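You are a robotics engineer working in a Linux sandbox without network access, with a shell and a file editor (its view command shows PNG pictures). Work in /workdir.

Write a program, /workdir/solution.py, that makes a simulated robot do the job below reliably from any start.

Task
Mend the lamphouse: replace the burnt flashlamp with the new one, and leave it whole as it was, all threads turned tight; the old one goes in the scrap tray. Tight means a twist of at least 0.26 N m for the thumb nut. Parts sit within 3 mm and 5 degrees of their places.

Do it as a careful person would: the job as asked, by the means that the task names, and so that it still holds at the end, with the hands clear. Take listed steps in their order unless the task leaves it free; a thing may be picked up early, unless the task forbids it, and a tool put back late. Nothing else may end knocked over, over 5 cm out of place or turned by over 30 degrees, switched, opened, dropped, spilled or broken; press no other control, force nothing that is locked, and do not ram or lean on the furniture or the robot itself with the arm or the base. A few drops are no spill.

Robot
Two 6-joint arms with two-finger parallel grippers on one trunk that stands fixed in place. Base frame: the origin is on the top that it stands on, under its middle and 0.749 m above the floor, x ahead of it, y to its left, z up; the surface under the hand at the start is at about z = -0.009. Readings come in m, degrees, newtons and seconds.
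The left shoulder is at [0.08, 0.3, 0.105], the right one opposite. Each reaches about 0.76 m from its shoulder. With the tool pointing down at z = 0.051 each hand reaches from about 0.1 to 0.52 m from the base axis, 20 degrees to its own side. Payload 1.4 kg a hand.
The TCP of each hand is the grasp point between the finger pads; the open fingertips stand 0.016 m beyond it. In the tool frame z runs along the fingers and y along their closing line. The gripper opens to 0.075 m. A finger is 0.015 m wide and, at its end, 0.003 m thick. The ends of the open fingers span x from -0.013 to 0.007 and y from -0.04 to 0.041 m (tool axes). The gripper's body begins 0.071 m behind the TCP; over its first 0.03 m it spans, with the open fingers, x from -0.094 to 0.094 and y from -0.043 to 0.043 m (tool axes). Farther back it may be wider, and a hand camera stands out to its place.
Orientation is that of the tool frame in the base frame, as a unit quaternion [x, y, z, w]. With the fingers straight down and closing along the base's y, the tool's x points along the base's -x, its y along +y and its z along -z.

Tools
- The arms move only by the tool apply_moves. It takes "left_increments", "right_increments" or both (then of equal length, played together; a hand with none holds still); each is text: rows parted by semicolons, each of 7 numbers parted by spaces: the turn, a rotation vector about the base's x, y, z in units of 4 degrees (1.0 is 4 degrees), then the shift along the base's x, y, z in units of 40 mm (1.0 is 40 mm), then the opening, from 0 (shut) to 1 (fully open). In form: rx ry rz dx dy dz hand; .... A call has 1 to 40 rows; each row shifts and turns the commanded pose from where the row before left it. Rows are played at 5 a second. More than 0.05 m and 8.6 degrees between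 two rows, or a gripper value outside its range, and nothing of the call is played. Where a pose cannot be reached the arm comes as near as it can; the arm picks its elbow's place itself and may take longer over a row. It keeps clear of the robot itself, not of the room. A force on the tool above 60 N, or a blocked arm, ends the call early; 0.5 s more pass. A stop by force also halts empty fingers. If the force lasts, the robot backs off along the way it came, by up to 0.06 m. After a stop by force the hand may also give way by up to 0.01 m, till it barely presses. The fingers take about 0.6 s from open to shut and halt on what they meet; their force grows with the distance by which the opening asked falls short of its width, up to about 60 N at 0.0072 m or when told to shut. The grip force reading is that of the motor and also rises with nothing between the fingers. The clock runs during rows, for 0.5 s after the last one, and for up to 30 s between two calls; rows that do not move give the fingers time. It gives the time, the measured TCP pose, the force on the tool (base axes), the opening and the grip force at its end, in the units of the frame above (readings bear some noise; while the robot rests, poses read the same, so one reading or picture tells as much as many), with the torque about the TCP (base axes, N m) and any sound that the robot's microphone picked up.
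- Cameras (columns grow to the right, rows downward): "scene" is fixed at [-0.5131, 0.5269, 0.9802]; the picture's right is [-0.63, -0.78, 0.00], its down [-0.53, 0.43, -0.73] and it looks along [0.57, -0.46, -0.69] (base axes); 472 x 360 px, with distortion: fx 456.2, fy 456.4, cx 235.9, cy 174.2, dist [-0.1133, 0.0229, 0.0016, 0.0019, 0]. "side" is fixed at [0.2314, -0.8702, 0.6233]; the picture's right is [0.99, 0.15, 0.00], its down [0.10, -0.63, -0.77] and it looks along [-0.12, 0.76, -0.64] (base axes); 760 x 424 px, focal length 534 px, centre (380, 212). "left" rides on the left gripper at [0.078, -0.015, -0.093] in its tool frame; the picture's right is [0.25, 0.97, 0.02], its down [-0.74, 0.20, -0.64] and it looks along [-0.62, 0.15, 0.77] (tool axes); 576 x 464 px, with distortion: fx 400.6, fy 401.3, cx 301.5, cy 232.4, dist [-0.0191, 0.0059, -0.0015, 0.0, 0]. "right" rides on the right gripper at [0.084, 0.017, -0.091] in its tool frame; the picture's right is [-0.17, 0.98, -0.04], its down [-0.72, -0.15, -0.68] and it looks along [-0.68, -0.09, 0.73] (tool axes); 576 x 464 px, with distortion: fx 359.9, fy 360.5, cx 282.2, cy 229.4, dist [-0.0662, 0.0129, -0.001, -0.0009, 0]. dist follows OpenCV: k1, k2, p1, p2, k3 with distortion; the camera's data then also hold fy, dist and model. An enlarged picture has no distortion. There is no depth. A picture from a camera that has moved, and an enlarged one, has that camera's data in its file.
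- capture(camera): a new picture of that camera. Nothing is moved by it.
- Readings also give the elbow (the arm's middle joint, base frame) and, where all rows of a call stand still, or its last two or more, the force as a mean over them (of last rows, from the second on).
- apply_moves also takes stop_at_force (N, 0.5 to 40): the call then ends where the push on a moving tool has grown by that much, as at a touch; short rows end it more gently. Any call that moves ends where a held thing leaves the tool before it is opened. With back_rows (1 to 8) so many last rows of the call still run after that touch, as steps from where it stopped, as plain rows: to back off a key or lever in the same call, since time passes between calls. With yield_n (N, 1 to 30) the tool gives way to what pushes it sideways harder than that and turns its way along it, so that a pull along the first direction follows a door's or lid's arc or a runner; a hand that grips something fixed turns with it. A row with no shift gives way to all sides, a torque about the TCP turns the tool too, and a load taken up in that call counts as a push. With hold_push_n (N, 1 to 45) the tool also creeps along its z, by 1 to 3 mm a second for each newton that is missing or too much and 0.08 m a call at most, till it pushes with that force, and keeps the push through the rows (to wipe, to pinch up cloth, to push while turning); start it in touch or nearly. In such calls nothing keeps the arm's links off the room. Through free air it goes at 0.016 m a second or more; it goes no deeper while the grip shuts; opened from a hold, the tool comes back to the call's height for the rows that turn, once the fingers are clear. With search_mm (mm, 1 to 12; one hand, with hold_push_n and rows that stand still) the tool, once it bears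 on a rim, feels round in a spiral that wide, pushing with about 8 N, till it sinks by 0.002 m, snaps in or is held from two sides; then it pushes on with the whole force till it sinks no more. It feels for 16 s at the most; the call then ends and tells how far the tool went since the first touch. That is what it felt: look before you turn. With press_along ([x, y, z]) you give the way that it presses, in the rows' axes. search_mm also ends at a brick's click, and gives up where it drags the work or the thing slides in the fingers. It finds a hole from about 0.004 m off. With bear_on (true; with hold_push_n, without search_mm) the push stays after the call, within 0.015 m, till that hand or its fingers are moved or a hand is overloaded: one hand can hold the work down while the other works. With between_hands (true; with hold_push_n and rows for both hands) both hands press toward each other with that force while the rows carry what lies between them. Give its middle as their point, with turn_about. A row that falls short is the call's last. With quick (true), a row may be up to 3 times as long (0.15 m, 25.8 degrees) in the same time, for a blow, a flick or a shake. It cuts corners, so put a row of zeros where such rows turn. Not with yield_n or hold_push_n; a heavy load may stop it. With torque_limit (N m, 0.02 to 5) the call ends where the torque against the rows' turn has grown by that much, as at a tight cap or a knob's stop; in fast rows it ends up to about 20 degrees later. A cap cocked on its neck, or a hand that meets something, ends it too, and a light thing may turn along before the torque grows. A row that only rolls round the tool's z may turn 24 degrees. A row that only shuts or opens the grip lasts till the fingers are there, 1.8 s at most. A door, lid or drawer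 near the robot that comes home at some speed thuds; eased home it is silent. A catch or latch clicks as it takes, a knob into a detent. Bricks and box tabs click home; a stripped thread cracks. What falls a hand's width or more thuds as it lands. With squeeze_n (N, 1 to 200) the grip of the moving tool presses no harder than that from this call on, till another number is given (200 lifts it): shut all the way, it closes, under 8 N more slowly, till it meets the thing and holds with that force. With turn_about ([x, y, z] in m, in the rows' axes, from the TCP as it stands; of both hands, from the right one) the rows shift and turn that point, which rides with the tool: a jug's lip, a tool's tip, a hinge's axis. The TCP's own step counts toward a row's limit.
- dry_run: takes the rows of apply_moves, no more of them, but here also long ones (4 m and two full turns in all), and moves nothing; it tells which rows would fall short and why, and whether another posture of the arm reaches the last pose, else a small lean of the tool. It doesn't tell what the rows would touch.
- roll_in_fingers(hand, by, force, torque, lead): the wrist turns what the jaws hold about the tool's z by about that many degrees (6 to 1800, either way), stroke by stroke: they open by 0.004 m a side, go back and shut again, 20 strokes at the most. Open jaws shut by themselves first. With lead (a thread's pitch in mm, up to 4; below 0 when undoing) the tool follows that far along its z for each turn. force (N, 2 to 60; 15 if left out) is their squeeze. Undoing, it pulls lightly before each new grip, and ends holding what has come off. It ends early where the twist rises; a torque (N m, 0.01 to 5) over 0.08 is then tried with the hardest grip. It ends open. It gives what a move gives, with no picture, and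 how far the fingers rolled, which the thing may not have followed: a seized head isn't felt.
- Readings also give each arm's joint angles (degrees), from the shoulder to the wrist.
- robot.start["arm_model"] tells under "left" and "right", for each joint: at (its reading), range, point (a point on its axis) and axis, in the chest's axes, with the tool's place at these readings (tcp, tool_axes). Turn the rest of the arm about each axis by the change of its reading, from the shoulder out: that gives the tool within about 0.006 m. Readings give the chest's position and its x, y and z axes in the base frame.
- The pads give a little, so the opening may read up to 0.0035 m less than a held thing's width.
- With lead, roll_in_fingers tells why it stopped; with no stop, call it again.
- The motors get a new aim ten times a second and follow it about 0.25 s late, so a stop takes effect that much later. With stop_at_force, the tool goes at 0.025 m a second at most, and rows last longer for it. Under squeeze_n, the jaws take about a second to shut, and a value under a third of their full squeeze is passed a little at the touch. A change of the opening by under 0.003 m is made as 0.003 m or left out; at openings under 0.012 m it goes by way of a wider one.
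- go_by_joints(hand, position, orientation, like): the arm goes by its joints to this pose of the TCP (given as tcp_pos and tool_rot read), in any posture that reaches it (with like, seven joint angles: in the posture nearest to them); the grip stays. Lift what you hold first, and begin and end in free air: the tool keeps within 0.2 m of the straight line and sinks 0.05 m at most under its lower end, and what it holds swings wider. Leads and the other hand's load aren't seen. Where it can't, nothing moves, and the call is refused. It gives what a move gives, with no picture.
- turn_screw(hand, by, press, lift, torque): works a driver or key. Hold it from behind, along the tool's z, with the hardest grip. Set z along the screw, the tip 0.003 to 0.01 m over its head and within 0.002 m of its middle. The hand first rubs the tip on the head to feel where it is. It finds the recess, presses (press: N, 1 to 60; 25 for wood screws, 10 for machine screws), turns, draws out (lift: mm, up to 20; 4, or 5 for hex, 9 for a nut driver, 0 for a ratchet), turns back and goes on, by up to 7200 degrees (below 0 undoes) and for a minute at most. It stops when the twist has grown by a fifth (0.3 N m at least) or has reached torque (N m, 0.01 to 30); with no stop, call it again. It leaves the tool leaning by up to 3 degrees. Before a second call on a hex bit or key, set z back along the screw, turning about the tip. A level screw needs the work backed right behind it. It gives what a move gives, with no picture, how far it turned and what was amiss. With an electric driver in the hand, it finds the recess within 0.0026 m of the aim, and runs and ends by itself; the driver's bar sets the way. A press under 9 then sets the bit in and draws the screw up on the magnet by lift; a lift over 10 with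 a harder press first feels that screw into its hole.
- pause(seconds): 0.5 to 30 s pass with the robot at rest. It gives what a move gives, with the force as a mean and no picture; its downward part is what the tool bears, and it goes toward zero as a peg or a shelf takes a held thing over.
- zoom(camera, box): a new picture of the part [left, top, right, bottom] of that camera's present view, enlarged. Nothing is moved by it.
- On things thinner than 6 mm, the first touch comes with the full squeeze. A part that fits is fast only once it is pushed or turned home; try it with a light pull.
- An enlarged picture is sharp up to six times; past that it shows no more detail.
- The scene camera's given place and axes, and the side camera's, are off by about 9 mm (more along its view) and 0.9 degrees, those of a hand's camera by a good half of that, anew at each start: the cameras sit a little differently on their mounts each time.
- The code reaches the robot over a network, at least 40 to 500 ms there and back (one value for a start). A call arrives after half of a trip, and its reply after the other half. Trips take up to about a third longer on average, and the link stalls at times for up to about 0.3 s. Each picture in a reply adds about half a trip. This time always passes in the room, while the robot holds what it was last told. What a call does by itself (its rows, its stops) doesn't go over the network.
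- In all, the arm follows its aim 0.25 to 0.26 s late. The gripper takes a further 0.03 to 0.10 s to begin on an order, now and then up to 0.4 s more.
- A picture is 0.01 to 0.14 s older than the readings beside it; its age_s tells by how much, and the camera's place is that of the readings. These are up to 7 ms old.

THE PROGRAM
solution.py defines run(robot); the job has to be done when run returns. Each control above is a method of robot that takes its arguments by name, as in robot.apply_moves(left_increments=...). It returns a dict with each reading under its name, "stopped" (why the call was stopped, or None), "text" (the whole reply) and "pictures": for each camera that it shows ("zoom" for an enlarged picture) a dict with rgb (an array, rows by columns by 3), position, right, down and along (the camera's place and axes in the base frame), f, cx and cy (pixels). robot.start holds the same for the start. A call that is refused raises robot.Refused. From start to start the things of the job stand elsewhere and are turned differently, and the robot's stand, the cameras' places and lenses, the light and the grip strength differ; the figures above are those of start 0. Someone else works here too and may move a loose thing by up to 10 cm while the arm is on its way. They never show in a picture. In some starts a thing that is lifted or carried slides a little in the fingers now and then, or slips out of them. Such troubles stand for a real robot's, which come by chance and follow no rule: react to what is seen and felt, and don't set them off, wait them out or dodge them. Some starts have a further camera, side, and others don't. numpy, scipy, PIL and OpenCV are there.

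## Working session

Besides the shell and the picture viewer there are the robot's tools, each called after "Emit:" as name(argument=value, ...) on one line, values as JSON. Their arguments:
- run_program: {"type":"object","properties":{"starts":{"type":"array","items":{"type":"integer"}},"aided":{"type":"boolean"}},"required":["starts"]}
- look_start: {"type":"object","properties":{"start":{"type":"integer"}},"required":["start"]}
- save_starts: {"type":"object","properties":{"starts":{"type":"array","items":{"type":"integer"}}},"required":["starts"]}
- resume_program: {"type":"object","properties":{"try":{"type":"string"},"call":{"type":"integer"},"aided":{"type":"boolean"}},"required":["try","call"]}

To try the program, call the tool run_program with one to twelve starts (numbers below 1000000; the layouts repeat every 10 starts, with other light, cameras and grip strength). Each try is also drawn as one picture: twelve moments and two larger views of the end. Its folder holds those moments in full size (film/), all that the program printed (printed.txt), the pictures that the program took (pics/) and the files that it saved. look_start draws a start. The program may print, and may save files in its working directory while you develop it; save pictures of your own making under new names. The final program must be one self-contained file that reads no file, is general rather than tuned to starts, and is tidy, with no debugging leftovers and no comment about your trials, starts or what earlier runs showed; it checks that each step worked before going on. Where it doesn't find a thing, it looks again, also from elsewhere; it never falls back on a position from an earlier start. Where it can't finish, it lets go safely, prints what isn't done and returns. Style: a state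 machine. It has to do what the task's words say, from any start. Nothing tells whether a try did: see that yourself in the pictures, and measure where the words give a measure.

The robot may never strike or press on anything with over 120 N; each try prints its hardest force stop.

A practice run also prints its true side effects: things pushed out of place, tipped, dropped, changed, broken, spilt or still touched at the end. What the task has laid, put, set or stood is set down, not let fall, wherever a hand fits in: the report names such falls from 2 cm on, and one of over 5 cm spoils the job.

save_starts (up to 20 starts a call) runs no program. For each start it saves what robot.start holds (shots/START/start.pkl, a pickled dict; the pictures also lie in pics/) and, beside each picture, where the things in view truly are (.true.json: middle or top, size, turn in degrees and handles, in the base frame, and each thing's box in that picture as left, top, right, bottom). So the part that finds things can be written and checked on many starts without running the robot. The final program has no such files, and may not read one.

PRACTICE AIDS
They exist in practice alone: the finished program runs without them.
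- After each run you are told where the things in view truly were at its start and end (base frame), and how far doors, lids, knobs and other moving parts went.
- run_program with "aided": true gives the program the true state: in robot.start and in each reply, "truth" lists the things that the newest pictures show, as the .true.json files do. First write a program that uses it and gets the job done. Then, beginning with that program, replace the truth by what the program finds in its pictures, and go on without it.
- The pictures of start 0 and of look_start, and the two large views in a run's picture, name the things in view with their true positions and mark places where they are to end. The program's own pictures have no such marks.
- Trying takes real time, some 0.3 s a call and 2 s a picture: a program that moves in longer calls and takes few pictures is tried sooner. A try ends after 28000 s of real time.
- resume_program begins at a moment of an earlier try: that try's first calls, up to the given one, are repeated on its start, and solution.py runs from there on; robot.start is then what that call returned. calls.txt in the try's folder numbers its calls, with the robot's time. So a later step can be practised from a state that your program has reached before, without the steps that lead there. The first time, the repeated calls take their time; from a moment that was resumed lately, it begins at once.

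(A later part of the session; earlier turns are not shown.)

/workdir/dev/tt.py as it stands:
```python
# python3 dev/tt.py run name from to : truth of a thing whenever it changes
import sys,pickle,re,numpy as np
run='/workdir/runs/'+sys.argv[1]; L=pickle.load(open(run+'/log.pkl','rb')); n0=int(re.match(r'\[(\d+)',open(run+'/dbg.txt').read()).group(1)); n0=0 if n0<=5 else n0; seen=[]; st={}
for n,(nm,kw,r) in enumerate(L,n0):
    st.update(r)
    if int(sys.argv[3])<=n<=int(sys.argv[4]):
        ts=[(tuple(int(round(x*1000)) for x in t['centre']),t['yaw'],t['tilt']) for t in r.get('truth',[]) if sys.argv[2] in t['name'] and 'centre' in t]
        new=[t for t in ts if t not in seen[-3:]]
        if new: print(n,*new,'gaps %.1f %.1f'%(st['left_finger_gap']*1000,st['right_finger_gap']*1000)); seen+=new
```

Emit:
run_program(starts=[92,91,93,94,85,86,87,88,79,90,63,81], aided=true)

```text
start 92: the program ran to its end; ended at 2426 s after 1757 calls; force stops 0; side effects: none; picture: runs/030_start92/film.png
truly, at the start (base frame, m): lamphouse body middle [0.153, 0.0, 0.036], turned -82.0 degrees; new flashlamp middle [0.186, 0.252, 0.015], turned 129.0 degrees; reflector hood middle [0.153, 0.0, 0.044], turned -82.0 degrees; clamp plate middle [0.153, 0.0, 0.068], turned -82.0 degrees; thumb nut middle [0.14, 0.089, 0.078], turned -164.0 degrees; thumb nut middle [0.166, -0.088, 0.077], turned 45.0 degrees; scrap top [0.239, -0.321, -0.002], turned -78.0 degrees; lamp cradle middle [0.187, 0.252, 0.004], turned -51.0 degrees; scrap tray middle [0.239, -0.321, 0.007], turned -78.0 degrees; leaflet middle [0.353, -0.034, 0.127], turned -81.0 degrees; leaflet middle [0.541, 0.052, 0.127], turned 99.0 degrees; cage parts tray middle [0.443, 0.607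, 0.012], turned -112.0 degrees; white flat box left lid wing middle [0.677, 0.206, -0.005], turned to 0.0 degrees (shut 90.0, open 0.0); yellow coax lead middle [0.154, -0.754, -0.003]
truly, at the end (base frame, m): lamphouse body middle [0.156, 0.001, 0.036], turned -85.0 degrees; new flashlamp middle [0.186, 0.252, 0.015], turned 129.0 degrees; reflector hood middle [0.157, 0.001, 0.044], turned -85.0 degrees; clamp plate middle [0.157, 0.002, 0.068], turned -84.0 degrees; thumb nut middle [0.148, 0.09, 0.076], turned -85.0 degrees; thumb nut middle [0.164, -0.087, 0.076], turned -155.0 degrees; scrap top [0.239, -0.321, -0.002], turned -78.0 degrees; scrap tray middle [0.239, -0.321, 0.007], turned -78.0 degrees; lamp cradle middle [0.187, 0.252, 0.004], turned -51.0 degrees; yellow coax plug middle [0.252, -0.712, 0.001], turned -81.0 degrees; yellow coax lead middle [0.154, -0.754, -0.003]; yellow coax plug middle [0.26, -0.763, 0.001], turned -81.0 degrees; cage parts tray middle [0.443, 0.607, 0.012], turned -112.0 degrees; cage plate middle [0.089, 0.856, 0.0], turned -77.0 degrees; cage plate middle [0.183, 0.871, 0.0], turned -87.0 degrees
truly, parts that move: white flat box left lid wing turns from 90 (shut) to 0 (open) degrees: 0 at the start, 0 to 0 on the way, 0 at the end; white flat box lid flap turns from 90 (shut) to 0 (open) degrees: 0 at the start, 0 to 0 on the way, 0 at the end; white flat box lid turns from 90 (shut) to 0 (open) degrees: 0 at the start, 0 to 0 on the way, 0 at the end; white flat box left front ear turns from 90 (shut) to 0 (open) degrees: -0 at the start, -0 to -0 on the way, -0 at the end; white flat box inner wall turns from 90 (shut) to 0 (open) degrees: 0 at the start, 0 to 0 on the way, 0 at the end; white flat box wall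 top turns from 90 (shut) to 0 (open) degrees: -0 at the start, -0 to -0 on the way, -0 at the end
While trying to draw the second thumb nut snug: the lamphouse doesn't stay put as the second thumb nut is turned.
While trying to look the work over: the burnt flashlamp is nowhere to be seen.
While trying to get ready again: the burnt flashlamp is nowhere to be seen.
While trying to get ready again: the burnt flashlamp is nowhere to be seen.
While trying to get ready again: the burnt flashlamp is nowhere to be seen.
While trying to get ready again: the burnt flashlamp is nowhere to be seen.
Not done: look the work over.
sim 2425.6 calls 1757 real 2828 cpu 165

start 91: the program ran to its end; ended at 1237 s after 768 calls; force stops 0; side effects: none; picture: runs/030_start91/film.png
truly, at the start (base frame, m): lamphouse body middle [0.182, 0.236, 0.028], turned -112.0 degrees; new flashlamp middle [0.244, 0.429, 0.009], turned 28.0 degrees; clamp plate middle [0.182, 0.236, 0.056], turned -112.0 degrees; thumb nut middle [0.211, 0.309, 0.063], turned -112.0 degrees; thumb nut middle [0.152, 0.163, 0.064], turned 12.0 degrees; scrap top [0.163, -0.085, -0.006], turned -101.0 degrees; leaflet middle [0.378, 0.164, 0.123], turned -102.0 degrees; lamp cradle middle [0.244, 0.428, 0.0], turned -152.0 degrees; leaflet middle [0.584, 0.177, 0.123], turned 78.0 degrees; white tray middle [0.669, -0.435, 0.004], turned 78.0 degrees; scrap tray middle [0.163, -0.085, 0.004], turned -101.0 degrees; grating case middle [0.742, -0.183, 0.004], turned 161.0 degrees; white flat box left front ear middle [0.69, -0.039, -0.008], turned to -0.0 degrees (shut 90.0, open 0.0); white flat box inner wall middle [0.778, -0.117, -0.008], turned to 0.0 degrees (shut 90.0,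 open 0.0)
truly, at the end (base frame, m): lamphouse body middle [0.182, 0.235, 0.028], turned -112.0 degrees; new flashlamp middle [0.244, 0.429, 0.009], turned 28.0 degrees; reflector hood middle [0.182, 0.235, 0.035], turned -112.0 degrees; clamp plate middle [0.182, 0.235, 0.056], turned -112.0 degrees; thumb nut middle [0.212, 0.308, 0.063], turned -173.0 degrees; thumb nut middle [0.153, 0.162, 0.063], turned -166.0 degrees; scrap top [0.163, -0.085, -0.006], turned -101.0 degrees; lamp cradle middle [0.244, 0.428, 0.0], turned -152.0 degrees; yellow coax plug middle [0.04, -0.433, -0.002], turned -102.0 degrees; yellow coax plug middle [0.029, -0.483, -0.002], turned -102.0 degrees; yellow coax lead middle [-0.067, -0.437, -0.007]; leaflet middle [0.378, 0.164, 0.123], turned -102.0 degrees; scrap tray middle [0.163, -0.085, 0.004], turned -101.0 degrees
truly, parts that move: white flat box left front ear turns from 90 (shut) to 0 (open) degrees: -0 at the start, -0 to -0 on the way, -0 at the end; white flat box inner wall turns from 90 (shut) to 0 (open) degrees: 0 at the start, 0 to 0 on the way, 0 at the end
While trying to try both thumb nuts again: the lamphouse doesn't stay put as the first thumb nut is turned.
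While trying to look the work over: the left hand would meet the robot itself.
The lamphouse is mended. The thumb nuts took 0.57 and 0.63 N m.
sim 1236.3 calls 768 real 1546 cpu 77

start 93: the program ran to its end; ended at 1586 s after 991 calls; force stops 0; side effects: none; picture: runs/030_start93/film.png
truly, at the start (base frame, m): lamphouse body middle [0.16, 0.123, 0.04], turned -100.0 degrees; new flashlamp middle [0.212, 0.374, 0.018], turned 72.0 degrees; reflector hood middle [0.16, 0.123, 0.048], turned -100.0 degrees; clamp plate middle [0.16, 0.123, 0.073], turned -100.0 degrees; thumb nut middle [0.175, 0.213, 0.082], turned 171.0 degrees; thumb nut middle [0.145, 0.033, 0.08], turned -100.0 degrees; scrap top [0.18, -0.135, 0.0], turned -96.0 degrees; lamp cradle middle [0.213, 0.374, 0.007], turned -108.0 degrees; leaflet middle [0.389, 0.102, 0.129], turned -101.0 degrees; scrap tray middle [0.18, -0.135, 0.01], turned -96.0 degrees; leaflet middle [0.595, 0.117, 0.129], turned 79.0 degrees; white flat box left front ear middle [0.703, -0.098, -0.002], turned to -0.0 degrees (shut 90.0, open 0.0); white tray middle [0.67, -0.544, 0.011], turned 52.0 degrees; grating case middle [0.774, -0.256, 0.011], turned -160.0 degrees; yellow coax plug middle [0.057, -0.498, 0.003], turned -101.0 degrees; white flat box inner wall middle [0.792, -0.174, -0.002], turned to 0.0 degrees (shut 90.0, open 0.0)
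truly, at the end (base frame, m): lamphouse body middle [0.161, 0.121, 0.04], turned -105.0 degrees; new flashlamp middle [0.212, 0.374, 0.018], turned 72.0 degrees; reflector hood middle [0.161, 0.121, 0.048], turned -105.0 degrees; clamp plate middle [0.162, 0.121, 0.073], turned -105.0 degrees; thumb nut middle [0.186, 0.209, 0.08], turned -103.0 degrees; thumb nut middle [0.137, 0.033, 0.08], turned -177.0 degrees; scrap top [0.18, -0.135, 0.0], turned -96.0 degrees; yellow coax plug middle [0.057, -0.498, 0.003], turned -101.0 degrees; lamp cradle middle [0.213, 0.374, 0.007], turned -108.0 degrees; yellow coax plug middle [0.047, -0.549, 0.003], turned -101.0 degrees; yellow coax lead middle [-0.05, -0.503, -0.001]; scrap tray middle [0.18, -0.135, 0.01], turned -96.0 degrees; leaflet middle [0.389, 0.102, 0.129], turned -101.0 degrees
truly, parts that move: white flat box left front ear turns from 90 (shut) to 0 (open) degrees: -0 at the start, -0 to -0 on the way, -0 at the end; white flat box inner wall turns from 90 (shut) to 0 (open) degrees: 0 at the start, 0 to 0 on the way, 0 at the end; white flat box left side turns from 90 (shut) to 0 (open) degrees: -0 at the start, -0 to -0 on the way, -0 at the end; white flat box wall top turns from 90 (shut) to 0 (open) degrees: -0 at the start, -0 to -0 on the way, -0 at the end; white flat box front wall turns from 90 (shut) to 0 (open) degrees: -0 at the start, -0 to -0 on the way, -0 at the end
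While trying to tighten the first thumb nut: the left hand can't reach.
While trying to tighten the first thumb nut: the lamphouse doesn't stay put as the first thumb nut is turned.
While trying to look the work over: the burnt flashlamp is nowhere to be seen.
The lamphouse is mended. The thumb nuts took 0.80 and 1.28 N m.
sim 1585.7 calls 991 real 1912 cpu 100

start 94: the program ran to its end; ended at 1325 s after 916 calls; force stops 0; side effects: none; picture: runs/030_start94/film.png
truly, at the start (base frame, m): 
truly, at the end (base frame, m): lamphouse body middle [0.217, 0.109, 0.035], turned -99.0 degrees; new flashlamp middle [0.277, 0.337, 0.015], turned 78.0 degrees; reflector hood middle [0.217, 0.11, 0.042], turned -100.0 degrees; clamp plate middle [0.217, 0.109, 0.063], turned -99.0 degrees; thumb nut middle [0.23, 0.189, 0.07], turned 97.0 degrees; thumb nut middle [0.205, 0.029, 0.07], turned 133.0 degrees; scrap top [0.189, -0.206, 0.0], turned -94.0 degrees; yellow coax plug middle [0.076, -0.575, 0.003], turned -100.0 degrees; lamp cradle middle [0.277, 0.338, 0.006], turned -102.0 degrees; yellow coax plug middle [0.067, -0.626, 0.003], turned -100.0 degrees; yellow coax lead middle [-0.03, -0.583, -0.001]; scrap tray middle [0.189, -0.206, 0.009], turned -94.0 degrees
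While trying to tighten the second thumb nut: the lamphouse doesn't stay put as the second thumb nut is turned.
The lamphouse is mended. The thumb nuts took 0.44 and 0.65 N m.
sim 1324.8 calls 916 real 1848 cpu 92

start 85: the program ran to its end; ended at 1343 s after 1129 calls; force stops 0; side effects: none; picture: runs/030_start85/film.png
truly, at the start (base frame, m): lamphouse body middle [0.186, 0.088, 0.034], turned -91.0 degrees; new flashlamp middle [0.187, 0.361, 0.015], turned 99.0 degrees; reflector hood middle [0.186, 0.088, 0.041], turned -91.0 degrees; clamp plate middle [0.186, 0.089, 0.063], turned -91.0 degrees; thumb nut middle [0.188, 0.169, 0.069], turned -91.0 degrees; thumb nut middle [0.185, 0.008, 0.07], turned 151.0 degrees; scrap top [0.206, -0.189, 0.0], turned -92.0 degrees; lamp cradle middle [0.187, 0.361, 0.005], turned -81.0 degrees; scrap tray middle [0.206, -0.189, 0.01], turned -92.0 degrees; leaflet middle [0.378, 0.084, 0.128], turned -92.0 degrees; leaflet middle [0.579, 0.13, 0.128], turned 88.0 degrees; yellow coax plug middle [0.144, -0.561, 0.003], turned -92.0 degrees; white tray middle [0.765, -0.458, 0.011], turned 88.0 degrees; yellow coax plug middle [0.142, -0.613, 0.003], turned -92.0 degrees
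truly, at the end (base frame, m): lamphouse body middle [0.192, 0.091, 0.034], turned -93.0 degrees; new flashlamp middle [0.187, 0.361, 0.015], turned 99.0 degrees; reflector hood middle [0.192, 0.091, 0.041], turned -93.0 degrees; clamp plate middle [0.193, 0.091, 0.063], turned -92.0 degrees; thumb nut middle [0.196, 0.171, 0.069], turned -144.0 degrees; thumb nut middle [0.189, 0.011, 0.069], turned -129.0 degrees; scrap top [0.206, -0.189, 0.0], turned -92.0 degrees; yellow coax plug middle [0.144, -0.561, 0.003], turned -92.0 degrees; lamp cradle middle [0.187, 0.361, 0.005], turned -81.0 degrees; yellow coax plug middle [0.142, -0.613, 0.003], turned -92.0 degrees; yellow coax lead middle [0.04, -0.583, -0.002]; scrap tray middle [0.206, -0.189, 0.01], turned -92.0 degrees; leaflet middle [0.378, 0.084, 0.128], turned -92.0 degrees
truly, parts that move: white flat box left front ear turns from 90 (shut) to 0 (open) degrees: -0 at the start, -0 to -0 on the way, -0 at the end
While trying to tighten the first thumb nut: the lamphouse doesn't stay put as the first thumb nut is turned.
While trying to look the work over: the burnt flashlamp is nowhere to be seen.
While trying to get ready again: the burnt flashlamp is nowhere to be seen.
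The lamphouse is mended. The thumb nuts took 0.45 and 0.61 N m.
sim 1342.8 calls 1129 real 1688 cpu 110

start 86: the program ran to its end; ended at 1678 s after 1348 calls; force stops 0; side effects: none; picture: runs/030_start86/film.png
truly, at the start (base frame, m): lamphouse body middle [0.231, 0.127, 0.038], turned -105.0 degrees; new flashlamp middle [0.25, 0.413, 0.016], turned 79.0 degrees; reflector hood middle [0.231, 0.127, 0.046], turned -105.0 degrees; clamp plate middle [0.231, 0.127, 0.071], turned -105.0 degrees; thumb nut middle [0.254, 0.215, 0.078], turned -105.0 degrees; thumb nut middle [0.208, 0.039, 0.079], turned -126.0 degrees; scrap top [0.189, -0.157, -0.001], turned -94.0 degrees; lamp cradle middle [0.251, 0.412, 0.006], turned -101.0 degrees; leaflet middle [0.395, 0.089, 0.127], turned -101.0 degrees; scrap tray middle [0.189, -0.157, 0.009], turned -94.0 degrees; leaflet middle [0.6, 0.105, 0.127], turned 79.0 degrees; white flat box left front ear middle [0.71, -0.109, -0.004], turned to -0.0 degrees (shut 90.0, open 0.0); grating case middle [0.783, -0.252, 0.008], turned 172.0 degrees; yellow coax plug middle [0.067, -0.513, 0.002], turned -101.0 degrees; white tray middle [0.742, -0.517, 0.011], turned 112.0 degrees; white flat box inner wall middle [0.799, -0.185, -0.004], turned to 0.0 degrees (shut 90.0, open 0.0)
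truly, at the end (base frame, m): lamphouse body middle [0.233, 0.127, 0.038], turned -105.0 degrees; new flashlamp middle [0.25, 0.413, 0.016], turned 79.0 degrees; reflector hood middle [0.233, 0.127, 0.046], turned -105.0 degrees; clamp plate middle [0.233, 0.127, 0.071], turned -105.0 degrees; thumb nut middle [0.256, 0.215, 0.078], turned -144.0 degrees; thumb nut middle [0.209, 0.039, 0.078], turned -132.0 degrees; scrap top [0.189, -0.157, -0.001], turned -94.0 degrees; yellow coax plug middle [0.067, -0.513, 0.002], turned -101.0 degrees; lamp cradle middle [0.251, 0.412, 0.006], turned -101.0 degrees; yellow coax plug middle [0.057, -0.564, 0.002], turned -101.0 degrees; yellow coax lead middle [-0.04, -0.519, -0.003]; scrap tray middle [0.189, -0.157, 0.009], turned -94.0 degrees
truly, parts that move: white flat box left front ear turns from 90 (shut) to 0 (open) degrees: -0 at the start, -0 to -0 on the way, -0 at the end; white flat box inner wall turns from 90 (shut) to 0 (open) degrees: 0 at the start, 0 to 0 on the way, 0 at the end; white flat box wall top turns from 90 (shut) to 0 (open) degrees: -0 at the start, -0 to -0 on the way, -0 at the end; white flat box front wall turns from 90 (shut) to 0 (open) degrees: -0 at the start, -0 to -0 on the way, -0 at the end
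While trying to tighten the second thumb nut: the lamphouse doesn't stay put as the second thumb nut is turned.
While trying to look the work over: the burnt flashlamp is nowhere to be seen.
While trying to get ready again: the burnt flashlamp is nowhere to be seen.
While trying to get ready again: the burnt flashlamp is nowhere to be seen.
While trying to get ready again: there is no free way for the left hand.
While trying to get ready again: the burnt flashlamp is nowhere to be seen.
Not done: look the work over.
sim 1677.5 calls 1348 real 1926 cpu 142

start 87: the program ran to its end; ended at 1631 s after 1308 calls; force stops 0; side effects: none; picture: runs/030_start87/film.png
truly, at the start (base frame, m): lamphouse body middle [0.135, 0.062, 0.032], turned -102.0 degrees; new flashlamp middle [0.196, 0.397, 0.011], turned 110.0 degrees; reflector hood middle [0.135, 0.062, 0.04], turned -102.0 degrees; clamp plate middle [0.135, 0.062, 0.064], turned -102.0 degrees; thumb nut middle [0.154, 0.147, 0.071], turned -102.0 degrees; thumb nut middle [0.116, -0.024, 0.072], turned 102.0 degrees; scrap top [0.207, -0.234, -0.005], turned -93.0 degrees; lamp cradle middle [0.196, 0.396, 0.001], turned -70.0 degrees; scrap tray middle [0.207, -0.234, 0.005], turned -93.0 degrees; leaflet middle [0.373, 0.061, 0.123], turned -91.0 degrees; leaflet middle [0.573, 0.112, 0.123], turned 89.0 degrees; yellow coax plug middle [0.155, -0.59, -0.002], turned -91.0 degrees; white flat box left front ear middle [0.718, -0.079, -0.008], turned to -0.0 degrees (shut 90.0, open 0.0); white tray middle [0.773, -0.471, 0.007], turned 89.0 degrees; grating case middle [0.814, -0.25, 0.005], turned 125.0 degrees; yellow coax plug middle [0.154, -0.642, -0.002], turned -91.0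 degrees
truly, at the end (base frame, m): lamphouse body middle [0.131, 0.066, 0.032], turned -107.0 degrees; new flashlamp middle [0.196, 0.397, 0.011], turned 110.0 degrees; reflector hood middle [0.131, 0.066, 0.04], turned -107.0 degrees; clamp plate middle [0.131, 0.066, 0.063], turned -107.0 degrees; thumb nut middle [0.156, 0.15, 0.071], turned -153.0 degrees; thumb nut middle [0.105, -0.017, 0.071], turned -148.0 degrees; lamp cradle middle [0.196, 0.396, 0.001], turned -70.0 degrees; yellow coax plug middle [0.155, -0.59, -0.002], turned -91.0 degrees; yellow coax plug middle [0.154, -0.642, -0.002], turned -91.0 degrees; yellow coax lead middle [0.051, -0.614, -0.007]; scrap tray middle [0.207, -0.234, 0.005], turned -93.0 degrees
truly, parts that move: white flat box left front ear turns from 90 (shut) to 0 (open) degrees: -0 at the start, -0 to -0 on the way, -0 at the end; white flat box left back ear turns from 90 (shut) to 0 (open) degrees: 0 at the start, 0 to 0 on the way, 0 at the end; white flat box inner wall turns from 90 (shut) to 0 (open) degrees: 0 at the start, 0 to 0 on the way, 0 at the end; white flat box wall top turns from 90 (shut) to 0 (open) degrees: -0 at the start, -0 to -0 on the way, -0 at the end; white flat box left lid wing turns from 90 (shut) to 0 (open) degrees: 0 at the start, 0 to 0 on the way, 0 at the end; white flat box left side turns from 90 (shut) to 0 (open) degrees: -0 at the start, -0 to -0 on the way, -0 at the end
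While trying to look the work over: the burnt flashlamp is nowhere to be seen.
While trying to get ready again: the burnt flashlamp is nowhere to be seen.
While trying to get ready again: the burnt flashlamp is nowhere to be seen.
While trying to get ready again: the burnt flashlamp is nowhere to be seen.
While trying to get ready again: the burnt flashlamp is nowhere to be seen.
Not done: look the work over.
sim 1631.3 calls 1308 real 1648 cpu 133

start 88: the program ran to its end; ended at 2131 s after 1515 calls; force stops 0; side effects: none; picture: runs/030_start88/film.png
truly, at the start (base frame, m): lamphouse body middle [0.207, 0.04, 0.037], turned -103.0 degrees; new flashlamp middle [0.285, 0.358, 0.017], turned 132.0 degrees; reflector hood middle [0.207, 0.04, 0.044], turned -103.0 degrees; clamp plate middle [0.207, 0.04, 0.067], turned -103.0 degrees; thumb nut middle [0.226, 0.122, 0.076], turned 125.0 degrees; thumb nut middle [0.187, -0.042, 0.075], turned 174.0 degrees; scrap top [0.198, -0.227, 0.001], turned -91.0 degrees; lamp cradle middle [0.285, 0.358, 0.007], turned -48.0 degrees; scrap tray middle [0.198, -0.227, 0.011], turned -91.0 degrees; leaflet middle [0.381, 0.045, 0.13], turned -96.0 degrees; leaflet middle [0.584, 0.08, 0.13], turned 84.0 degrees; white flat box left front ear middle [0.713, -0.124, -0.002], turned to -0.0 degrees (shut 90.0, open 0.0); grating case middle [0.807, -0.316, 0.01], turned 129.0 degrees; yellow coax plug middle [0.109, -0.585, 0.004], turned -96.0 degrees; white flat box inner wall middle [0.809, -0.191, -0.002], turned to 0.0 degrees (shut 90.0, open 0.0); white flat box left side middle [0.724, -0.017, -0.002], turned to -0.0 degrees (shut 90.0, open 0.0)
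truly, at the end (base frame, m): lamphouse body middle [0.208, 0.045, 0.037], turned -106.0 degrees; new flashlamp middle [0.285, 0.358, 0.017], turned 132.0 degrees; reflector hood middle [0.208, 0.045, 0.044], turned -106.0 degrees; clamp plate middle [0.208, 0.046, 0.067], turned -105.0 degrees; thumb nut middle [0.231, 0.126, 0.074], turned -140.0 degrees; thumb nut middle [0.185, -0.036, 0.074], turned -132.0 degrees; scrap top [0.198, -0.227, 0.001], turned -91.0 degrees; yellow coax plug middle [0.109, -0.585, 0.004], turned -96.0 degrees; lamp cradle middle [0.285, 0.358, 0.007], turned -48.0 degrees; yellow coax plug middle [0.104, -0.636, 0.004], turned -96.0 degrees; yellow coax lead middle [0.003, -0.6, 0.0]; scrap tray middle [0.198, -0.227, 0.011], turned -91.0 degrees
truly, parts that move: white flat box left front ear turns from 90 (shut) to 0 (open) degrees: -0 at the start, -0 to -0 on the way, -0 at the end; white flat box inner wall turns from 90 (shut) to 0 (open) degrees: 0 at the start, 0 to 0 on the way, 0 at the end; white flat box left side turns from 90 (shut) to 0 (open) degrees: -0 at the start, -0 to -0 on the way, -0 at the end; white flat box wall top turns from 90 (shut) to 0 (open) degrees: -0 at the start, -0 to -0 on the way, -0 at the end; white flat box front wall turns from 90 (shut) to 0 (open) degrees: -0 at the start, -0 to -0 on the way, -0 at the end; white flat box left lid wing turns from 90 (shut) to 0 (open) degrees: 0 at the start, 0 to 0 on the way, 0 at the end; white flat box lid flap turns from 90 (shut) to 0 (open) degrees: 0 at the start, 0 to 0 on the way, 0 at the end
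While trying to look the work over: the burnt flashlamp is nowhere to be seen.
While trying to get ready again: the burnt flashlamp is nowhere to be seen.
While trying to get ready again: the burnt flashlamp is nowhere to be seen.
While trying to get ready again: the burnt flashlamp is nowhere to be seen.
While trying to get ready again: the burnt flashlamp is nowhere to be seen.
Not done: look the work over.
sim 2131.2 calls 1515 real 2191 cpu 150

start 79: the program ran to its end; ended at 2150 s after 1474 calls; force stops 0; side effects: none; picture: runs/030_start79/film.png
truly, at the start (base frame, m): lamphouse body middle [0.236, 0.177, 0.037], turned -107.0 degrees; new flashlamp middle [0.23, 0.421, 0.015], turned 56.0 degrees; reflector hood middle [0.236, 0.177, 0.045], turned -107.0 degrees; clamp plate middle [0.236, 0.177, 0.07], turned -107.0 degrees; thumb nut middle [0.262, 0.264, 0.078], turned 35.0 degrees; thumb nut middle [0.209, 0.09, 0.078], turned 35.0 degrees; scrap top [0.168, -0.105, -0.002], turned -105.0 degrees; lamp cradle middle [0.23, 0.421, 0.005], turned -124.0 degrees; leaflet middle [0.395, 0.125, 0.127], turned -105.0 degrees; scrap tray middle [0.168, -0.105, 0.007], turned -105.0 degrees; white tray middle [0.627, -0.511, 0.008], turned 103.0 degrees; leaflet middle [0.601, 0.127, 0.127], turned 75.0 degrees; grating case middle [0.732, -0.283, 0.008], turned 138.0 degrees; white flat box left front ear middle [0.696, -0.094, -0.005], turned to -0.0 degrees (shut 90.0, open 0.0); yellow coax plug middle [0.027, -0.455, 0.001], turned -105.0 degrees; white flat box inner wall middle [0.78, -0.175, -0.005], turned to 0.0 degrees (shut 90.0, open 0.0)
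truly, at the end (base frame, m): lamphouse body middle [0.237, 0.178, 0.037], turned -112.0 degrees; new flashlamp middle [0.23, 0.421, 0.015], turned 56.0 degrees; reflector hood middle [0.237, 0.178, 0.045], turned -113.0 degrees; clamp plate middle [0.238, 0.178, 0.069], turned -112.0 degrees; thumb nut middle [0.271, 0.262, 0.077], turned 133.0 degrees; thumb nut middle [0.202, 0.094, 0.077], turned 107.0 degrees; scrap top [0.168, -0.105, -0.002], turned -105.0 degrees; lamp cradle middle [0.23, 0.421, 0.005], turned -124.0 degrees; yellow coax plug middle [0.027, -0.455, 0.001], turned -105.0 degrees; yellow coax plug middle [0.014, -0.505, 0.001], turned -105.0 degrees; yellow coax lead middle [-0.08, -0.453, -0.003]; scrap tray middle [0.168, -0.105, 0.007], turned -105.0 degrees; leaflet middle [0.418, 0.113, 0.127], turned -109.0 degrees
truly, parts that move: white flat box left front ear turns from 90 (shut) to 0 (open) degrees: -0 at the start, -0 to -0 on the way, -0 at the end; white flat box inner wall turns from 90 (shut) to 0 (open) degrees: 0 at the start, 0 to 0 on the way, 0 at the end; white flat box wall top turns from 90 (shut) to 0 (open) degrees: -0 at the start, -0 to -0 on the way, -0 at the end; white flat box front wall turns from 90 (shut) to 0 (open) degrees: -0 at the start, -0 to -0 on the way, -0 at the end; white flat box left side turns from 90 (shut) to 0 (open) degrees: -0 at the start, -0 to -0 on the way, -0 at the end; white flat box right front ear turns from 90 (shut) to 0 (open) degrees: -0 at the start, -0 to -0 on the way, -0 at the end
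While trying to tighten the first thumb nut: the lamphouse doesn't stay put as the first thumb nut is turned.
While trying to look the work over: the burnt flashlamp is nowhere to be seen.
While trying to get ready again: the burnt flashlamp is nowhere to be seen.
While trying to get ready again: the burnt flashlamp is nowhere to be seen.
While trying to get ready again: the burnt flashlamp is nowhere to be seen.
While trying to get ready again: the burnt flashlamp is nowhere to be seen.
Not done: look the work over.
sim 2149.5 calls 1474 real 2355 cpu 149

start 90: the program ran to its end; ended at 831 s after 737 calls; force stops 0; side effects: none; picture: runs/030_start90/film.png
truly, at the start (base frame, m): lamphouse body middle [0.197, -0.145, 0.033], turned -71.0 degrees; new flashlamp middle [0.114, 0.125, 0.012], turned 58.0 degrees; reflector hood middle [0.197, -0.145, 0.04], turned -71.0 degrees; clamp plate middle [0.197, -0.145, 0.064], turned -71.0 degrees; thumb nut middle [0.169, -0.062, 0.073], turned 103.0 degrees; thumb nut middle [0.226, -0.227, 0.072], turned -31.0 degrees; scrap top [0.269, -0.371, -0.005], turned -78.0 degrees; scrap tray middle [0.269, -0.371, 0.005], turned -78.0 degrees; leaflet middle [0.379, -0.069, 0.124], turned -81.0 degrees; leaflet middle [0.567, 0.015, 0.124], turned 99.0 degrees; lamp cradle middle [0.114, 0.125, 0.001], turned -122.0 degrees; white flat box left lid wing middle [0.705, 0.168, -0.007], turned to 0.0 degrees (shut 90.0, open 0.0); cage parts tray middle [0.528, 0.611, 0.008], turned -81.0 degrees; white flat box lid flap middle [0.782, 0.275, -0.007], turned to 0.0 degrees (shut 90.0, open 0.0); white flat box lid middle [0.796, 0.179, -0.007], turned to 0.0 degrees (shut 90.0, open 0.0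)
truly, at the end (base frame, m): lamphouse body middle [0.2, -0.141, 0.033], turned -76.0 degrees; new flashlamp middle [0.114, 0.125, 0.012], turned 58.0 degrees; reflector hood middle [0.201, -0.141, 0.04], turned -76.0 degrees; clamp plate middle [0.201, -0.14, 0.064], turned -77.0 degrees; thumb nut middle [0.18, -0.056, 0.071], turned 176.0 degrees; thumb nut middle [0.221, -0.225, 0.071], turned 152.0 degrees; scrap top [0.269, -0.371, -0.005], turned -78.0 degrees; scrap tray middle [0.269, -0.371, 0.005], turned -78.0 degrees; yellow coax plug middle [0.273, -0.747, -0.002], turned -81.0 degrees; yellow coax lead middle [0.174, -0.788, -0.006]; lamp cradle middle [0.114, 0.125, 0.001], turned -122.0 degrees; yellow coax plug middle [0.281, -0.798, -0.002], turned -81.0 degrees; cage plate middle [0.216, 0.837, -0.003], turned -87.0 degrees; cage parts tray middle [0.528, 0.611, 0.008], turned -81.0 degrees
truly, parts that move: white flat box left lid wing turns from 90 (shut) to 0 (open) degrees: 0 at the start, 0 to 0 on the way, 0 at the end; white flat box lid flap turns from 90 (shut) to 0 (open) degrees: 0 at the start, 0 to 0 on the way, 0 at the end; white flat box lid turns from 90 (shut) to 0 (open) degrees: 0 at the start, 0 to 0 on the way, 0 at the end
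The lamphouse is mended. The thumb nuts took 0.61 and 0.43 N m.
sim 831.1 calls 737 real 1193 cpu 73

start 63: the program ran to its end; ended at 1361 s after 1033 calls; force stops 0; side effects: none; picture: runs/030_start63/film.png
truly, at the start (base frame, m): lamphouse body middle [0.16, 0.123, 0.04], turned -100.0 degrees; new flashlamp middle [0.212, 0.374, 0.018], turned 72.0 degrees; reflector hood middle [0.16, 0.123, 0.048], turned -100.0 degrees; clamp plate middle [0.16, 0.123, 0.073], turned -100.0 degrees; thumb nut middle [0.175, 0.213, 0.082], turned 171.0 degrees; thumb nut middle [0.145, 0.033, 0.08], turned -100.0 degrees; scrap top [0.18, -0.135, 0.0], turned -96.0 degrees; lamp cradle middle [0.213, 0.374, 0.007], turned -108.0 degrees; leaflet middle [0.389, 0.102, 0.129], turned -101.0 degrees; scrap tray middle [0.18, -0.135, 0.01], turned -96.0 degrees; leaflet middle [0.595, 0.117, 0.129], turned 79.0 degrees; white flat box left front ear middle [0.703, -0.098, -0.002], turned to -0.0 degrees (shut 90.0, open 0.0); white tray middle [0.67, -0.544, 0.011], turned 52.0 degrees; grating case middle [0.774, -0.256, 0.011], turned -160.0 degrees; yellow coax plug middle [0.057, -0.498, 0.003], turned -101.0 degrees; white flat box inner wall middle [0.792, -0.174, -0.002], turned to 0.0 degrees (shut 90.0, open 0.0)
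truly, at the end (base frame, m): lamphouse body middle [0.16, 0.12, 0.04], turned -103.0 degrees; new flashlamp middle [0.212, 0.374, 0.018], turned 72.0 degrees; reflector hood middle [0.16, 0.12, 0.048], turned -102.0 degrees; clamp plate middle [0.161, 0.119, 0.073], turned -103.0 degrees; thumb nut middle [0.18, 0.209, 0.08], turned -101.0 degrees; thumb nut middle [0.139, 0.031, 0.08], turned -180.0 degrees; scrap top [0.18, -0.135, 0.0], turned -96.0 degrees; yellow coax plug middle [0.057, -0.498, 0.003], turned -101.0 degrees; lamp cradle middle [0.213, 0.374, 0.007], turned -108.0 degrees; yellow coax plug middle [0.047, -0.549, 0.003], turned -101.0 degrees; yellow coax lead middle [-0.05, -0.503, -0.001]; scrap tray middle [0.18, -0.135, 0.01], turned -96.0 degrees; leaflet middle [0.389, 0.102, 0.129], turned -101.0 degrees
truly, parts that move: white flat box left front ear turns from 90 (shut) to 0 (open) degrees: -0 at the start, -0 to -0 on the way, -0 at the end; white flat box inner wall turns from 90 (shut) to 0 (open) degrees: 0 at the start, 0 to 0 on the way, 0 at the end; white flat box left side turns from 90 (shut) to 0 (open) degrees: -0 at the start, -0 to -0 on the way, -0 at the end; white flat box wall top turns from 90 (shut) to 0 (open) degrees: -0 at the start, -0 to -0 on the way, -0 at the end; white flat box front wall turns from 90 (shut) to 0 (open) degrees: -0 at the start, -0 to -0 on the way, -0 at the end
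While trying to tighten the first thumb nut: the lamphouse doesn't stay put as the first thumb nut is turned.
While trying to look the work over: the burnt flashlamp is nowhere to be seen.
The lamphouse is mended. The thumb nuts took 0.90 and 0.99 N m.
sim 1361.3 calls 1033 real 1770 cpu 133

start 81: the program ran to its end; ended at 1619 s after 1378 calls; force stops 0; side effects: none; picture: runs/030_start81/film.png
truly, at the start (base frame, m): lamphouse body middle [0.182, 0.236, 0.028], turned -112.0 degrees; new flashlamp middle [0.244, 0.429, 0.009], turned 28.0 degrees; reflector hood middle [0.182, 0.236, 0.035], turned -112.0 degrees; clamp plate middle [0.182, 0.236, 0.056], turned -112.0 degrees; thumb nut middle [0.211, 0.309, 0.063], turned -112.0 degrees; thumb nut middle [0.152, 0.163, 0.064], turned 12.0 degrees; scrap top [0.163, -0.085, -0.006], turned -101.0 degrees; leaflet middle [0.378, 0.164, 0.123], turned -102.0 degrees; lamp cradle middle [0.244, 0.428, 0.0], turned -152.0 degrees; leaflet middle [0.584, 0.177, 0.123], turned 78.0 degrees; white tray middle [0.669, -0.435, 0.004], turned 78.0 degrees; scrap tray middle [0.163, -0.085, 0.004], turned -101.0 degrees; grating case middle [0.742, -0.183, 0.004], turned 161.0 degrees; white flat box left front ear middle [0.69, -0.039, -0.008], turned to -0.0 degrees (shut 90.0, open 0.0); white flat box inner wall middle [0.778, -0.117, -0.008], turned to 0.0 degrees (shut 90.0, open 0.0)
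truly, at the end (base frame, m): lamphouse body middle [0.185, 0.234, 0.028], turned -117.0 degrees; new flashlamp middle [0.244, 0.429, 0.009], turned 28.0 degrees; reflector hood middle [0.185, 0.234, 0.035], turned -117.0 degrees; clamp plate middle [0.186, 0.234, 0.056], turned -117.0 degrees; thumb nut middle [0.221, 0.305, 0.063], turned -168.0 degrees; thumb nut middle [0.15, 0.164, 0.063], turned -155.0 degrees; scrap top [0.163, -0.085, -0.006], turned -101.0 degrees; lamp cradle middle [0.244, 0.428, 0.0], turned -152.0 degrees; yellow coax plug middle [0.029, -0.483, -0.002], turned -102.0 degrees; yellow coax lead middle [-0.067, -0.437, -0.007]; leaflet middle [0.378, 0.164, 0.123], turned -102.0 degrees; scrap tray middle [0.163, -0.085, 0.004], turned -101.0 degrees
truly, parts that move: white flat box left front ear turns from 90 (shut) to 0 (open) degrees: -0 at the start, -0 to -0 on the way, -0 at the end; white flat box inner wall turns from 90 (shut) to 0 (open) degrees: 0 at the start, 0 to 0 on the way, 0 at the end; white flat box wall top turns from 90 (shut) to 0 (open) degrees: -0 at the start, -0 to -0 on the way, -0 at the end; white flat box left side turns from 90 (shut) to 0 (open) degrees: -0 at the start, -0 to -0 on the way, -0 at the end; white flat box front wall turns from 90 (shut) to 0 (open) degrees: -0 at the start, -0 to -0 on the way, -0 at the end
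While trying to away: the left hand was stopped: out of reach.
While trying to look the work over: the burnt flashlamp is nowhere to be seen.
While trying to get ready again: the burnt flashlamp is nowhere to be seen.
While trying to get ready again: the burnt flashlamp is nowhere to be seen.
While trying to get ready again: the burnt flashlamp is nowhere to be seen.
While trying to get ready again: the burnt flashlamp is nowhere to be seen.
Not done: look the work over.
sim 1618.6 calls 1378 real 1654 cpu 141
```

```bash
cd /workdir && for r in runs/030_*; do echo "## $r"; grep -E "drag|set_straight" $r/dbg.txt | sed -E 's/ +/ /g; s/ [0-9]+s\]/]/' | awk '/drag/{print; p=1; next} p{print; p=0}' | cut -c1-130 | head -6; done | head -90; python3 dev/tt.py 030_start79 leaflet 0 3000
```

```text
## runs/030_start63
[88] drag L -> off [-0.4 0.2 -1.3 -0. -0.4 -1.6] lead [ 0.9 -0. 0.7 2. 0.5 -6.1]
[126] drag L -> off [-1.4 -0.6 -1. 0.2 -0.2 1.3] lead [-1.3 0. 0.5 1.5 2.2 5.9]
[134] set_straight -> off [ 2.8 -1.5 0.2 -0. 0.1 -2.5] ['TRUE [158. 121.] -102.0 tilt 0']
[490] drag L -> off [ 0.3 -0.6 -0. 0.1 -0.1 -0.2] lead [-0.6 0.2 -0.2 -0.5 0.1 4.8]
[498] set_straight 0 -> off [-0.5 -1.8 -1.7 -0. -0. -0. ] ['TRUE [157. 123.] -100.0 tilt 0']
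[570] drag L -> off [-0.6 0.3 -0.4 0.1 -0. 0.5] lead [ 0.4 -0.1 0.5 2. 0.8 -4.3]
## runs/030_start79
[86] drag L -> off [-0.3 0.3 -0.4 0.1 0.1 -0.2] lead [ 0.6 0.2 -0.3 -1.7 0.4 -4. ]
[121] drag L -> off [-0.1 0.1 -0.1 -0.3 -0.1 0. ] lead [-0.3 -0.2 0.3 0.3 -0.5 3.5]
[129] set_straight -> off [ 0.1 -0.2 0.8 -0. 0.1 -1.3] ['TRUE [237. 176.] -109.0 tilt 0']
[483] drag L -> off [-0.9 0.5 0.1 0.1 -0.2 -0.1] lead [ 0.6 0.2 -0.4 -1.1 -0.9 -3.4]
[525] drag L -> off [-0.2 0.2 -0.3 0. -0. -0. ] lead [-0.1 0.1 0.1 0.5 -1.9 3. ]
[533] set_straight -> off [-1.6 0.4 0.5 -0. 0.1 -0.9] ['TRUE [239. 178.] -108.0 tilt 0']
## runs/030_start81
[109] drag L -> off [-1. -3.3 -1. -0.9 -0.8 -8.2] lead [ 1.4 0.1 -0.9 -8.4 1.4 -14.4]
[117] set_straight -> off [ 3.5 1.6 1.8 -0.1 -0.1 -0.6] ['TRUE [182. 236.] -113.0 tilt 0']
[400] drag L -> off [ 0.8 -0.9 -0.5 -0.9 -0.3 -6.5] lead [ 1.6 -0.2 -1. -7.7 -0.1 -12.5]
[408] set_straight -> off [ 3.9 3.4 1.3 -0.1 -0.1 -4.8] ['TRUE [185. 234.] -117.0 tilt 0']
## runs/030_start85
[128] drag L -> off [-0.2 0.3 -0.6 -0.2 0.5 0.3] lead [-0.2 -0.1 0.2 -0.1 0. -2.6]
[167] drag L -> off [ 0.1 0.1 -0.4 0.2 0.3 -0. ] lead [-0.4 -0.3 0.3 -0.4 0.2 3. ]
[175] set_straight -> off [-0. 0.7 0.4 -0. -0. -1.1] ['TRUE [191. 92.] -92.0 tilt 0']
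[557] drag L -> off [ 0.5 0.2 -0.1 -0.3 -0.1 -0.1] lead [ 0.1 0.3 -0.2 0.5 0.7 -2.6]
[602] drag L -> off [-0. -0.7 -0.3 0.1 0.3 -0.1] lead [-0.8 -0.2 0.2 -0.5 1.6 2.4]
[610] set_straight -> off [-0.9 -1.2 2.8 -0.2 0. -1. ] ['TRUE [192. 92.] -92.0 tilt 0']
## runs/030_start86
[85] drag L -> off [-0.1 -0.7 0. 0.2 0.2 0.3] lead [ 0.5 -0. -0.3 -1.9 -0.8 -4.4]
[124] drag L -> off [-0. -0.3 -0. -0.1 0.2 -0.2] lead [-0.6 0. -0.4 -1.9 -0.5 3.5]
[132] set_straight -> off [-1.3 -0.4 -0.1 0. 0. -0.7] ['TRUE [232. 127.] -106.0 tilt 0']
[461] drag L -> off [-0.4 -0.4 -0.1 0.1 -0.2 -0.4] lead [ 0.5 -0. 0.2 0.6 0.7 -4.7]
[506] drag L -> off [ 0.4 0.2 0.4 -0.2 -0.3 -0.3] lead [-0.4 0.2 -0.6 -1.5 1.1 2.7]
[514] set_straight -> off [ 0.3 -0.2 -0.7 -0.2 0.1 -0.2] ['TRUE [233. 127.] -105.0 tilt 0']
## runs/030_start87
[89] drag R -> off [ 0.1 -7.2 -0.8 0.8 -0.2 1.5] lead [ 0.7 -0.1 0.8 2.3 2.2 -6.4]
[122] drag R -> off [-0.2 -4.1 -0.4 0.5 0.3 -1.3] lead [ 1.7 -0.3 0.8 1.5 -8.7 8.8]
[130] set_straight -> off [-0.6 4.6 2. -0. -0. 5.2] ['TRUE [141. 61.] -97.0 tilt 0']
[426] drag R -> off [-0.3 3.5 0.2 0. -0.2 -5.2] lead [-1.8 -0.3 0.8 2.3 -0. 9.1]
[434] set_straight -> off [-2.7 -5.7 1.3 -0.1 -0. -4.6] ['TRUE [131. 66.] -107.0 tilt 0']
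## runs/030_start88
[89] drag R -> off [-0. 0.8 -0.2 0.2 0.3 -3.4] lead [-1.4 -0.5 0.8 0.4 0.8 7.8]
[122] drag R -> off [ 0.7 -1.3 -0.2 0. -0.1 1.8] lead [ 1. 0.1 -0.5 -2. -0. -6.6]
[130] set_straight -> off [ 1. 3.6 -0.7 -0.1 0.1 -4.4] ['TRUE [209. 41.] -108.0 tilt 0']
[508] drag R -> off [ 0.2 2.2 -0.2 0.3 0.1 -2.6] lead [-1.7 -0.3 0.5 -0.2 1.2 6.7]
[546] drag R -> off [-0.3 -0.5 -0.1 -0.1 -0. 0.2] lead [ 0.7 -0.1 0.2 0.2 0.4 -5.3]
[554] set_straight -> off [ 1.1 2.2 -0.6 -0.1 -0.1 -2.3] ['TRUE [208. 45.] -106.0 tilt 0']
## runs/030_start90
[85] drag R -> off [-0.6 -0.1 -0.6 -0.2 0.1 -7.3] lead [-1.6 0.5 0.6 5.3 -2.2 12.4]
[93] set_straight -> off [-1.9 -4.6 0.7 -0. 0. -5.6] ['TRUE [ 194. -146.] -77.0 tilt 0']
[440] drag R -> off [-0.1 4.3 0.4 -0.9 0.1 -3.5] lead [-1.8 0.3 0.1 2.3 0.9 7.8]
[475] drag R -> off [-2.6 -1.3 0.7 0.3 -1.1 1.4] lead [ 0.2 0. -0.2 -0.2 5.8 -7.1]
[483] set_straight -> off [-3.8 2.4 0.7 -0.1 -0. -5. ] ['TRUE [ 200. -141.] -76.0 tilt 0']
## runs/030_start91
[85] drag L -> off [-0. -0. -0.5 0.2 0.5 0.1] lead [-0.1 -0.2 0.2 0.3 -0.3 -4.4]
[122] drag L -> off [-0.1 0.2 -0.2 -0.2 0.1 -0.2] lead [-0.7 0.1 -0. 0.1 -0.3 3.8]
[130] set_straight -> off [-0.1 0.1 -1.4 -0.1 -0.1 -1. ] ['TRUE [180. 236.] -114.0 tilt 0']
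[445] drag L -> off [-1.4 -0.6 -0.1 0.2 -0.4 0.1] lead [-0.2 0.1 0.1 0.6 -2.1 3.7]
[453] set_straight 0 -> off [-2.9 1.1 -0.4 -0.2 -0.1 -0.7] ['TRUE [183. 238.] -113.0 tilt 0']
[502] drag L -> off [-0.3 -0.3 -0.2 -0.3 -0.1 0.1] lead [-0.8 0.4 -0.3 -1. 0.4 4. ]
## runs/030_start92
[89] drag R -> off [-0. 0.1 -0.2 0.3 -0.1 0.3] lead [-0.5 0.1 -0.2 -0.8 0.2 2. ]
[125] drag R -> off [-0.3 -0.4 -0.4 0. 0.1 -0. ] lead [ 0.4 -0.2 0.5 1. -0.2 -2.5]
[133] set_straight -> off [-0.3 0.4 -0.1 0.1 -0. -0.9] ['TRUE [155. 0.] -82.0 tilt 0']
[286] drag R -> off [ 0.5 0.3 -0.1 -0.1 0.4 -0.3] lead [ 0.2 -0.3 0.3 -0.5 -0. -1.5]
[294] set_straight 0 -> off [-0.8 -0.1 0.4 0.1 -0.1 -0.3] ['TRUE [155. 0.] -82.0 tilt 0']
[719] drag R -> off [-0.5 1.1 -0.4 0.2 -0.1 0.2] lead [-0.8 -0. 0.1 -0.4 0.2 2.7]
## runs/030_start93
[85] drag L -> off [-1.1 0.3 -0.8 0.3 -0.5 0.5] lead [ 0.5 -0. 0.8 3. 1.1 -3.7]
[121] drag L -> off [-0.7 -0.3 -0.4 -0.1 -0.5 -0.5] lead [-0.8 0.4 0.1 1.5 2.3 3.7]
[129] set_straight -> off [ 2.5 -0.8 0.5 -0.1 -0. -0.9] ['TRUE [160. 121.] -101.0 tilt 0']
[444] drag L -> off [-0.6 -0.7 -0.1 0. -0. -0.2] lead [-0.7 -0. 0.2 0.6 0.1 3.8]
[452] set_straight 0 -> off [ 0.6 -1.8 0.4 -0.2 -0. -0.4] ['TRUE [157. 121.] -101.0 tilt 0']
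[568] drag L -> off [-0.4 0.1 -0.5 0. -0.2 0.5] lead [ 0.5 0.1 0.4 2. 0.4 -3.1]
## runs/030_start94
[86] drag L -> off [-0. -0.3 -0.4 0.2 -0. 0.3] lead [ 0.7 -0.1 0.4 1. -0.2 -4.1]
[125] drag L -> off [ 0.4 0.3 0.5 -0.6 -0.3 -0.4] lead [-0.5 0.5 -0.7 -0.7 -0.7 4. ]
[133] set_straight -> off [-0.9 2.2 1.9 -0.1 -0.1 -0.3] ['TRUE [219. 111.] -97.0 tilt 0']
[468] drag L -> off [-0.3 -0.1 -0.1 0.1 -0.3 0.1] lead [ 0.8 0. 0.4 2. 0.2 -4.4]
[507] drag L -> off [-0.8 -0.1 0.3 -0.4 -0.5 -0.4] lead [-0.8 0.4 -0.6 -1.1 1.6 3.8]
[515] set_straight -> off [ 1.6 -0.1 4.1 -0.2 0. -0.6] ['TRUE [217. 108.] -97.0 tilt 0']
0 ((395, 125, 127), -105.0, 0) ((601, 127, 127), 75.0, 0) gaps 75.0 75.0
77 ((397, 123, 127), -105.0, 0) gaps 46.5 74.7
78 ((399, 122, 127), -106.0, 0) ((602, 127, 127), 75.0, 0) gaps 46.5 74.7
79 ((401, 121, 127), -106.0, 0) ((604, 126, 127), 74.0, 0) gaps 46.5 74.7
80 ((403, 120, 127), -106.0, 0) ((606, 125, 127), 74.0, 0) gaps 46.5 74.7
81 ((405, 119, 127), -107.0, 0) ((608, 124, 127), 73.0, 0) gaps 46.5 74.7
82 ((407, 118, 127), -107.0, 0) ((610, 123, 127), 73.0, 0) gaps 46.5 74.7
83 ((409, 117, 127), -107.0, 0) ((612, 122, 127), 73.0, 0) gaps 46.5 74.7
476 ((411, 116, 127), -108.0, 0) ((614, 121, 127), 72.0, 0) gaps 46.5 44.5
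477 ((412, 116, 127), -108.0, 0) ((616, 120, 127), 72.0, 0) gaps 46.5 44.5
478 ((415, 115, 127), -108.0, 0) ((619, 119, 127), 72.0, 0) gaps 46.5 44.5
479 ((416, 114, 127), -108.0, 0) ((620, 119, 127), 72.0, 0) gaps 46.5 44.5
480 ((418, 113, 127), -109.0, 0) ((623, 117, 127), 71.0, 0) gaps 46.5 44.5
733 ((624, 121, 127), 71.0, 0) gaps 43.7 44.5
737 ((626, 118, 127), 72.0, 0) gaps 43.7 44.5
738 ((418, 113, 127), -109.0, 0) gaps 43.7 44.5
870 ((628, 124, 127), 72.0, 0) gaps 58.7 59.5
871 ((628, 125, 127), 72.0, 0) gaps 58.7 59.5
```

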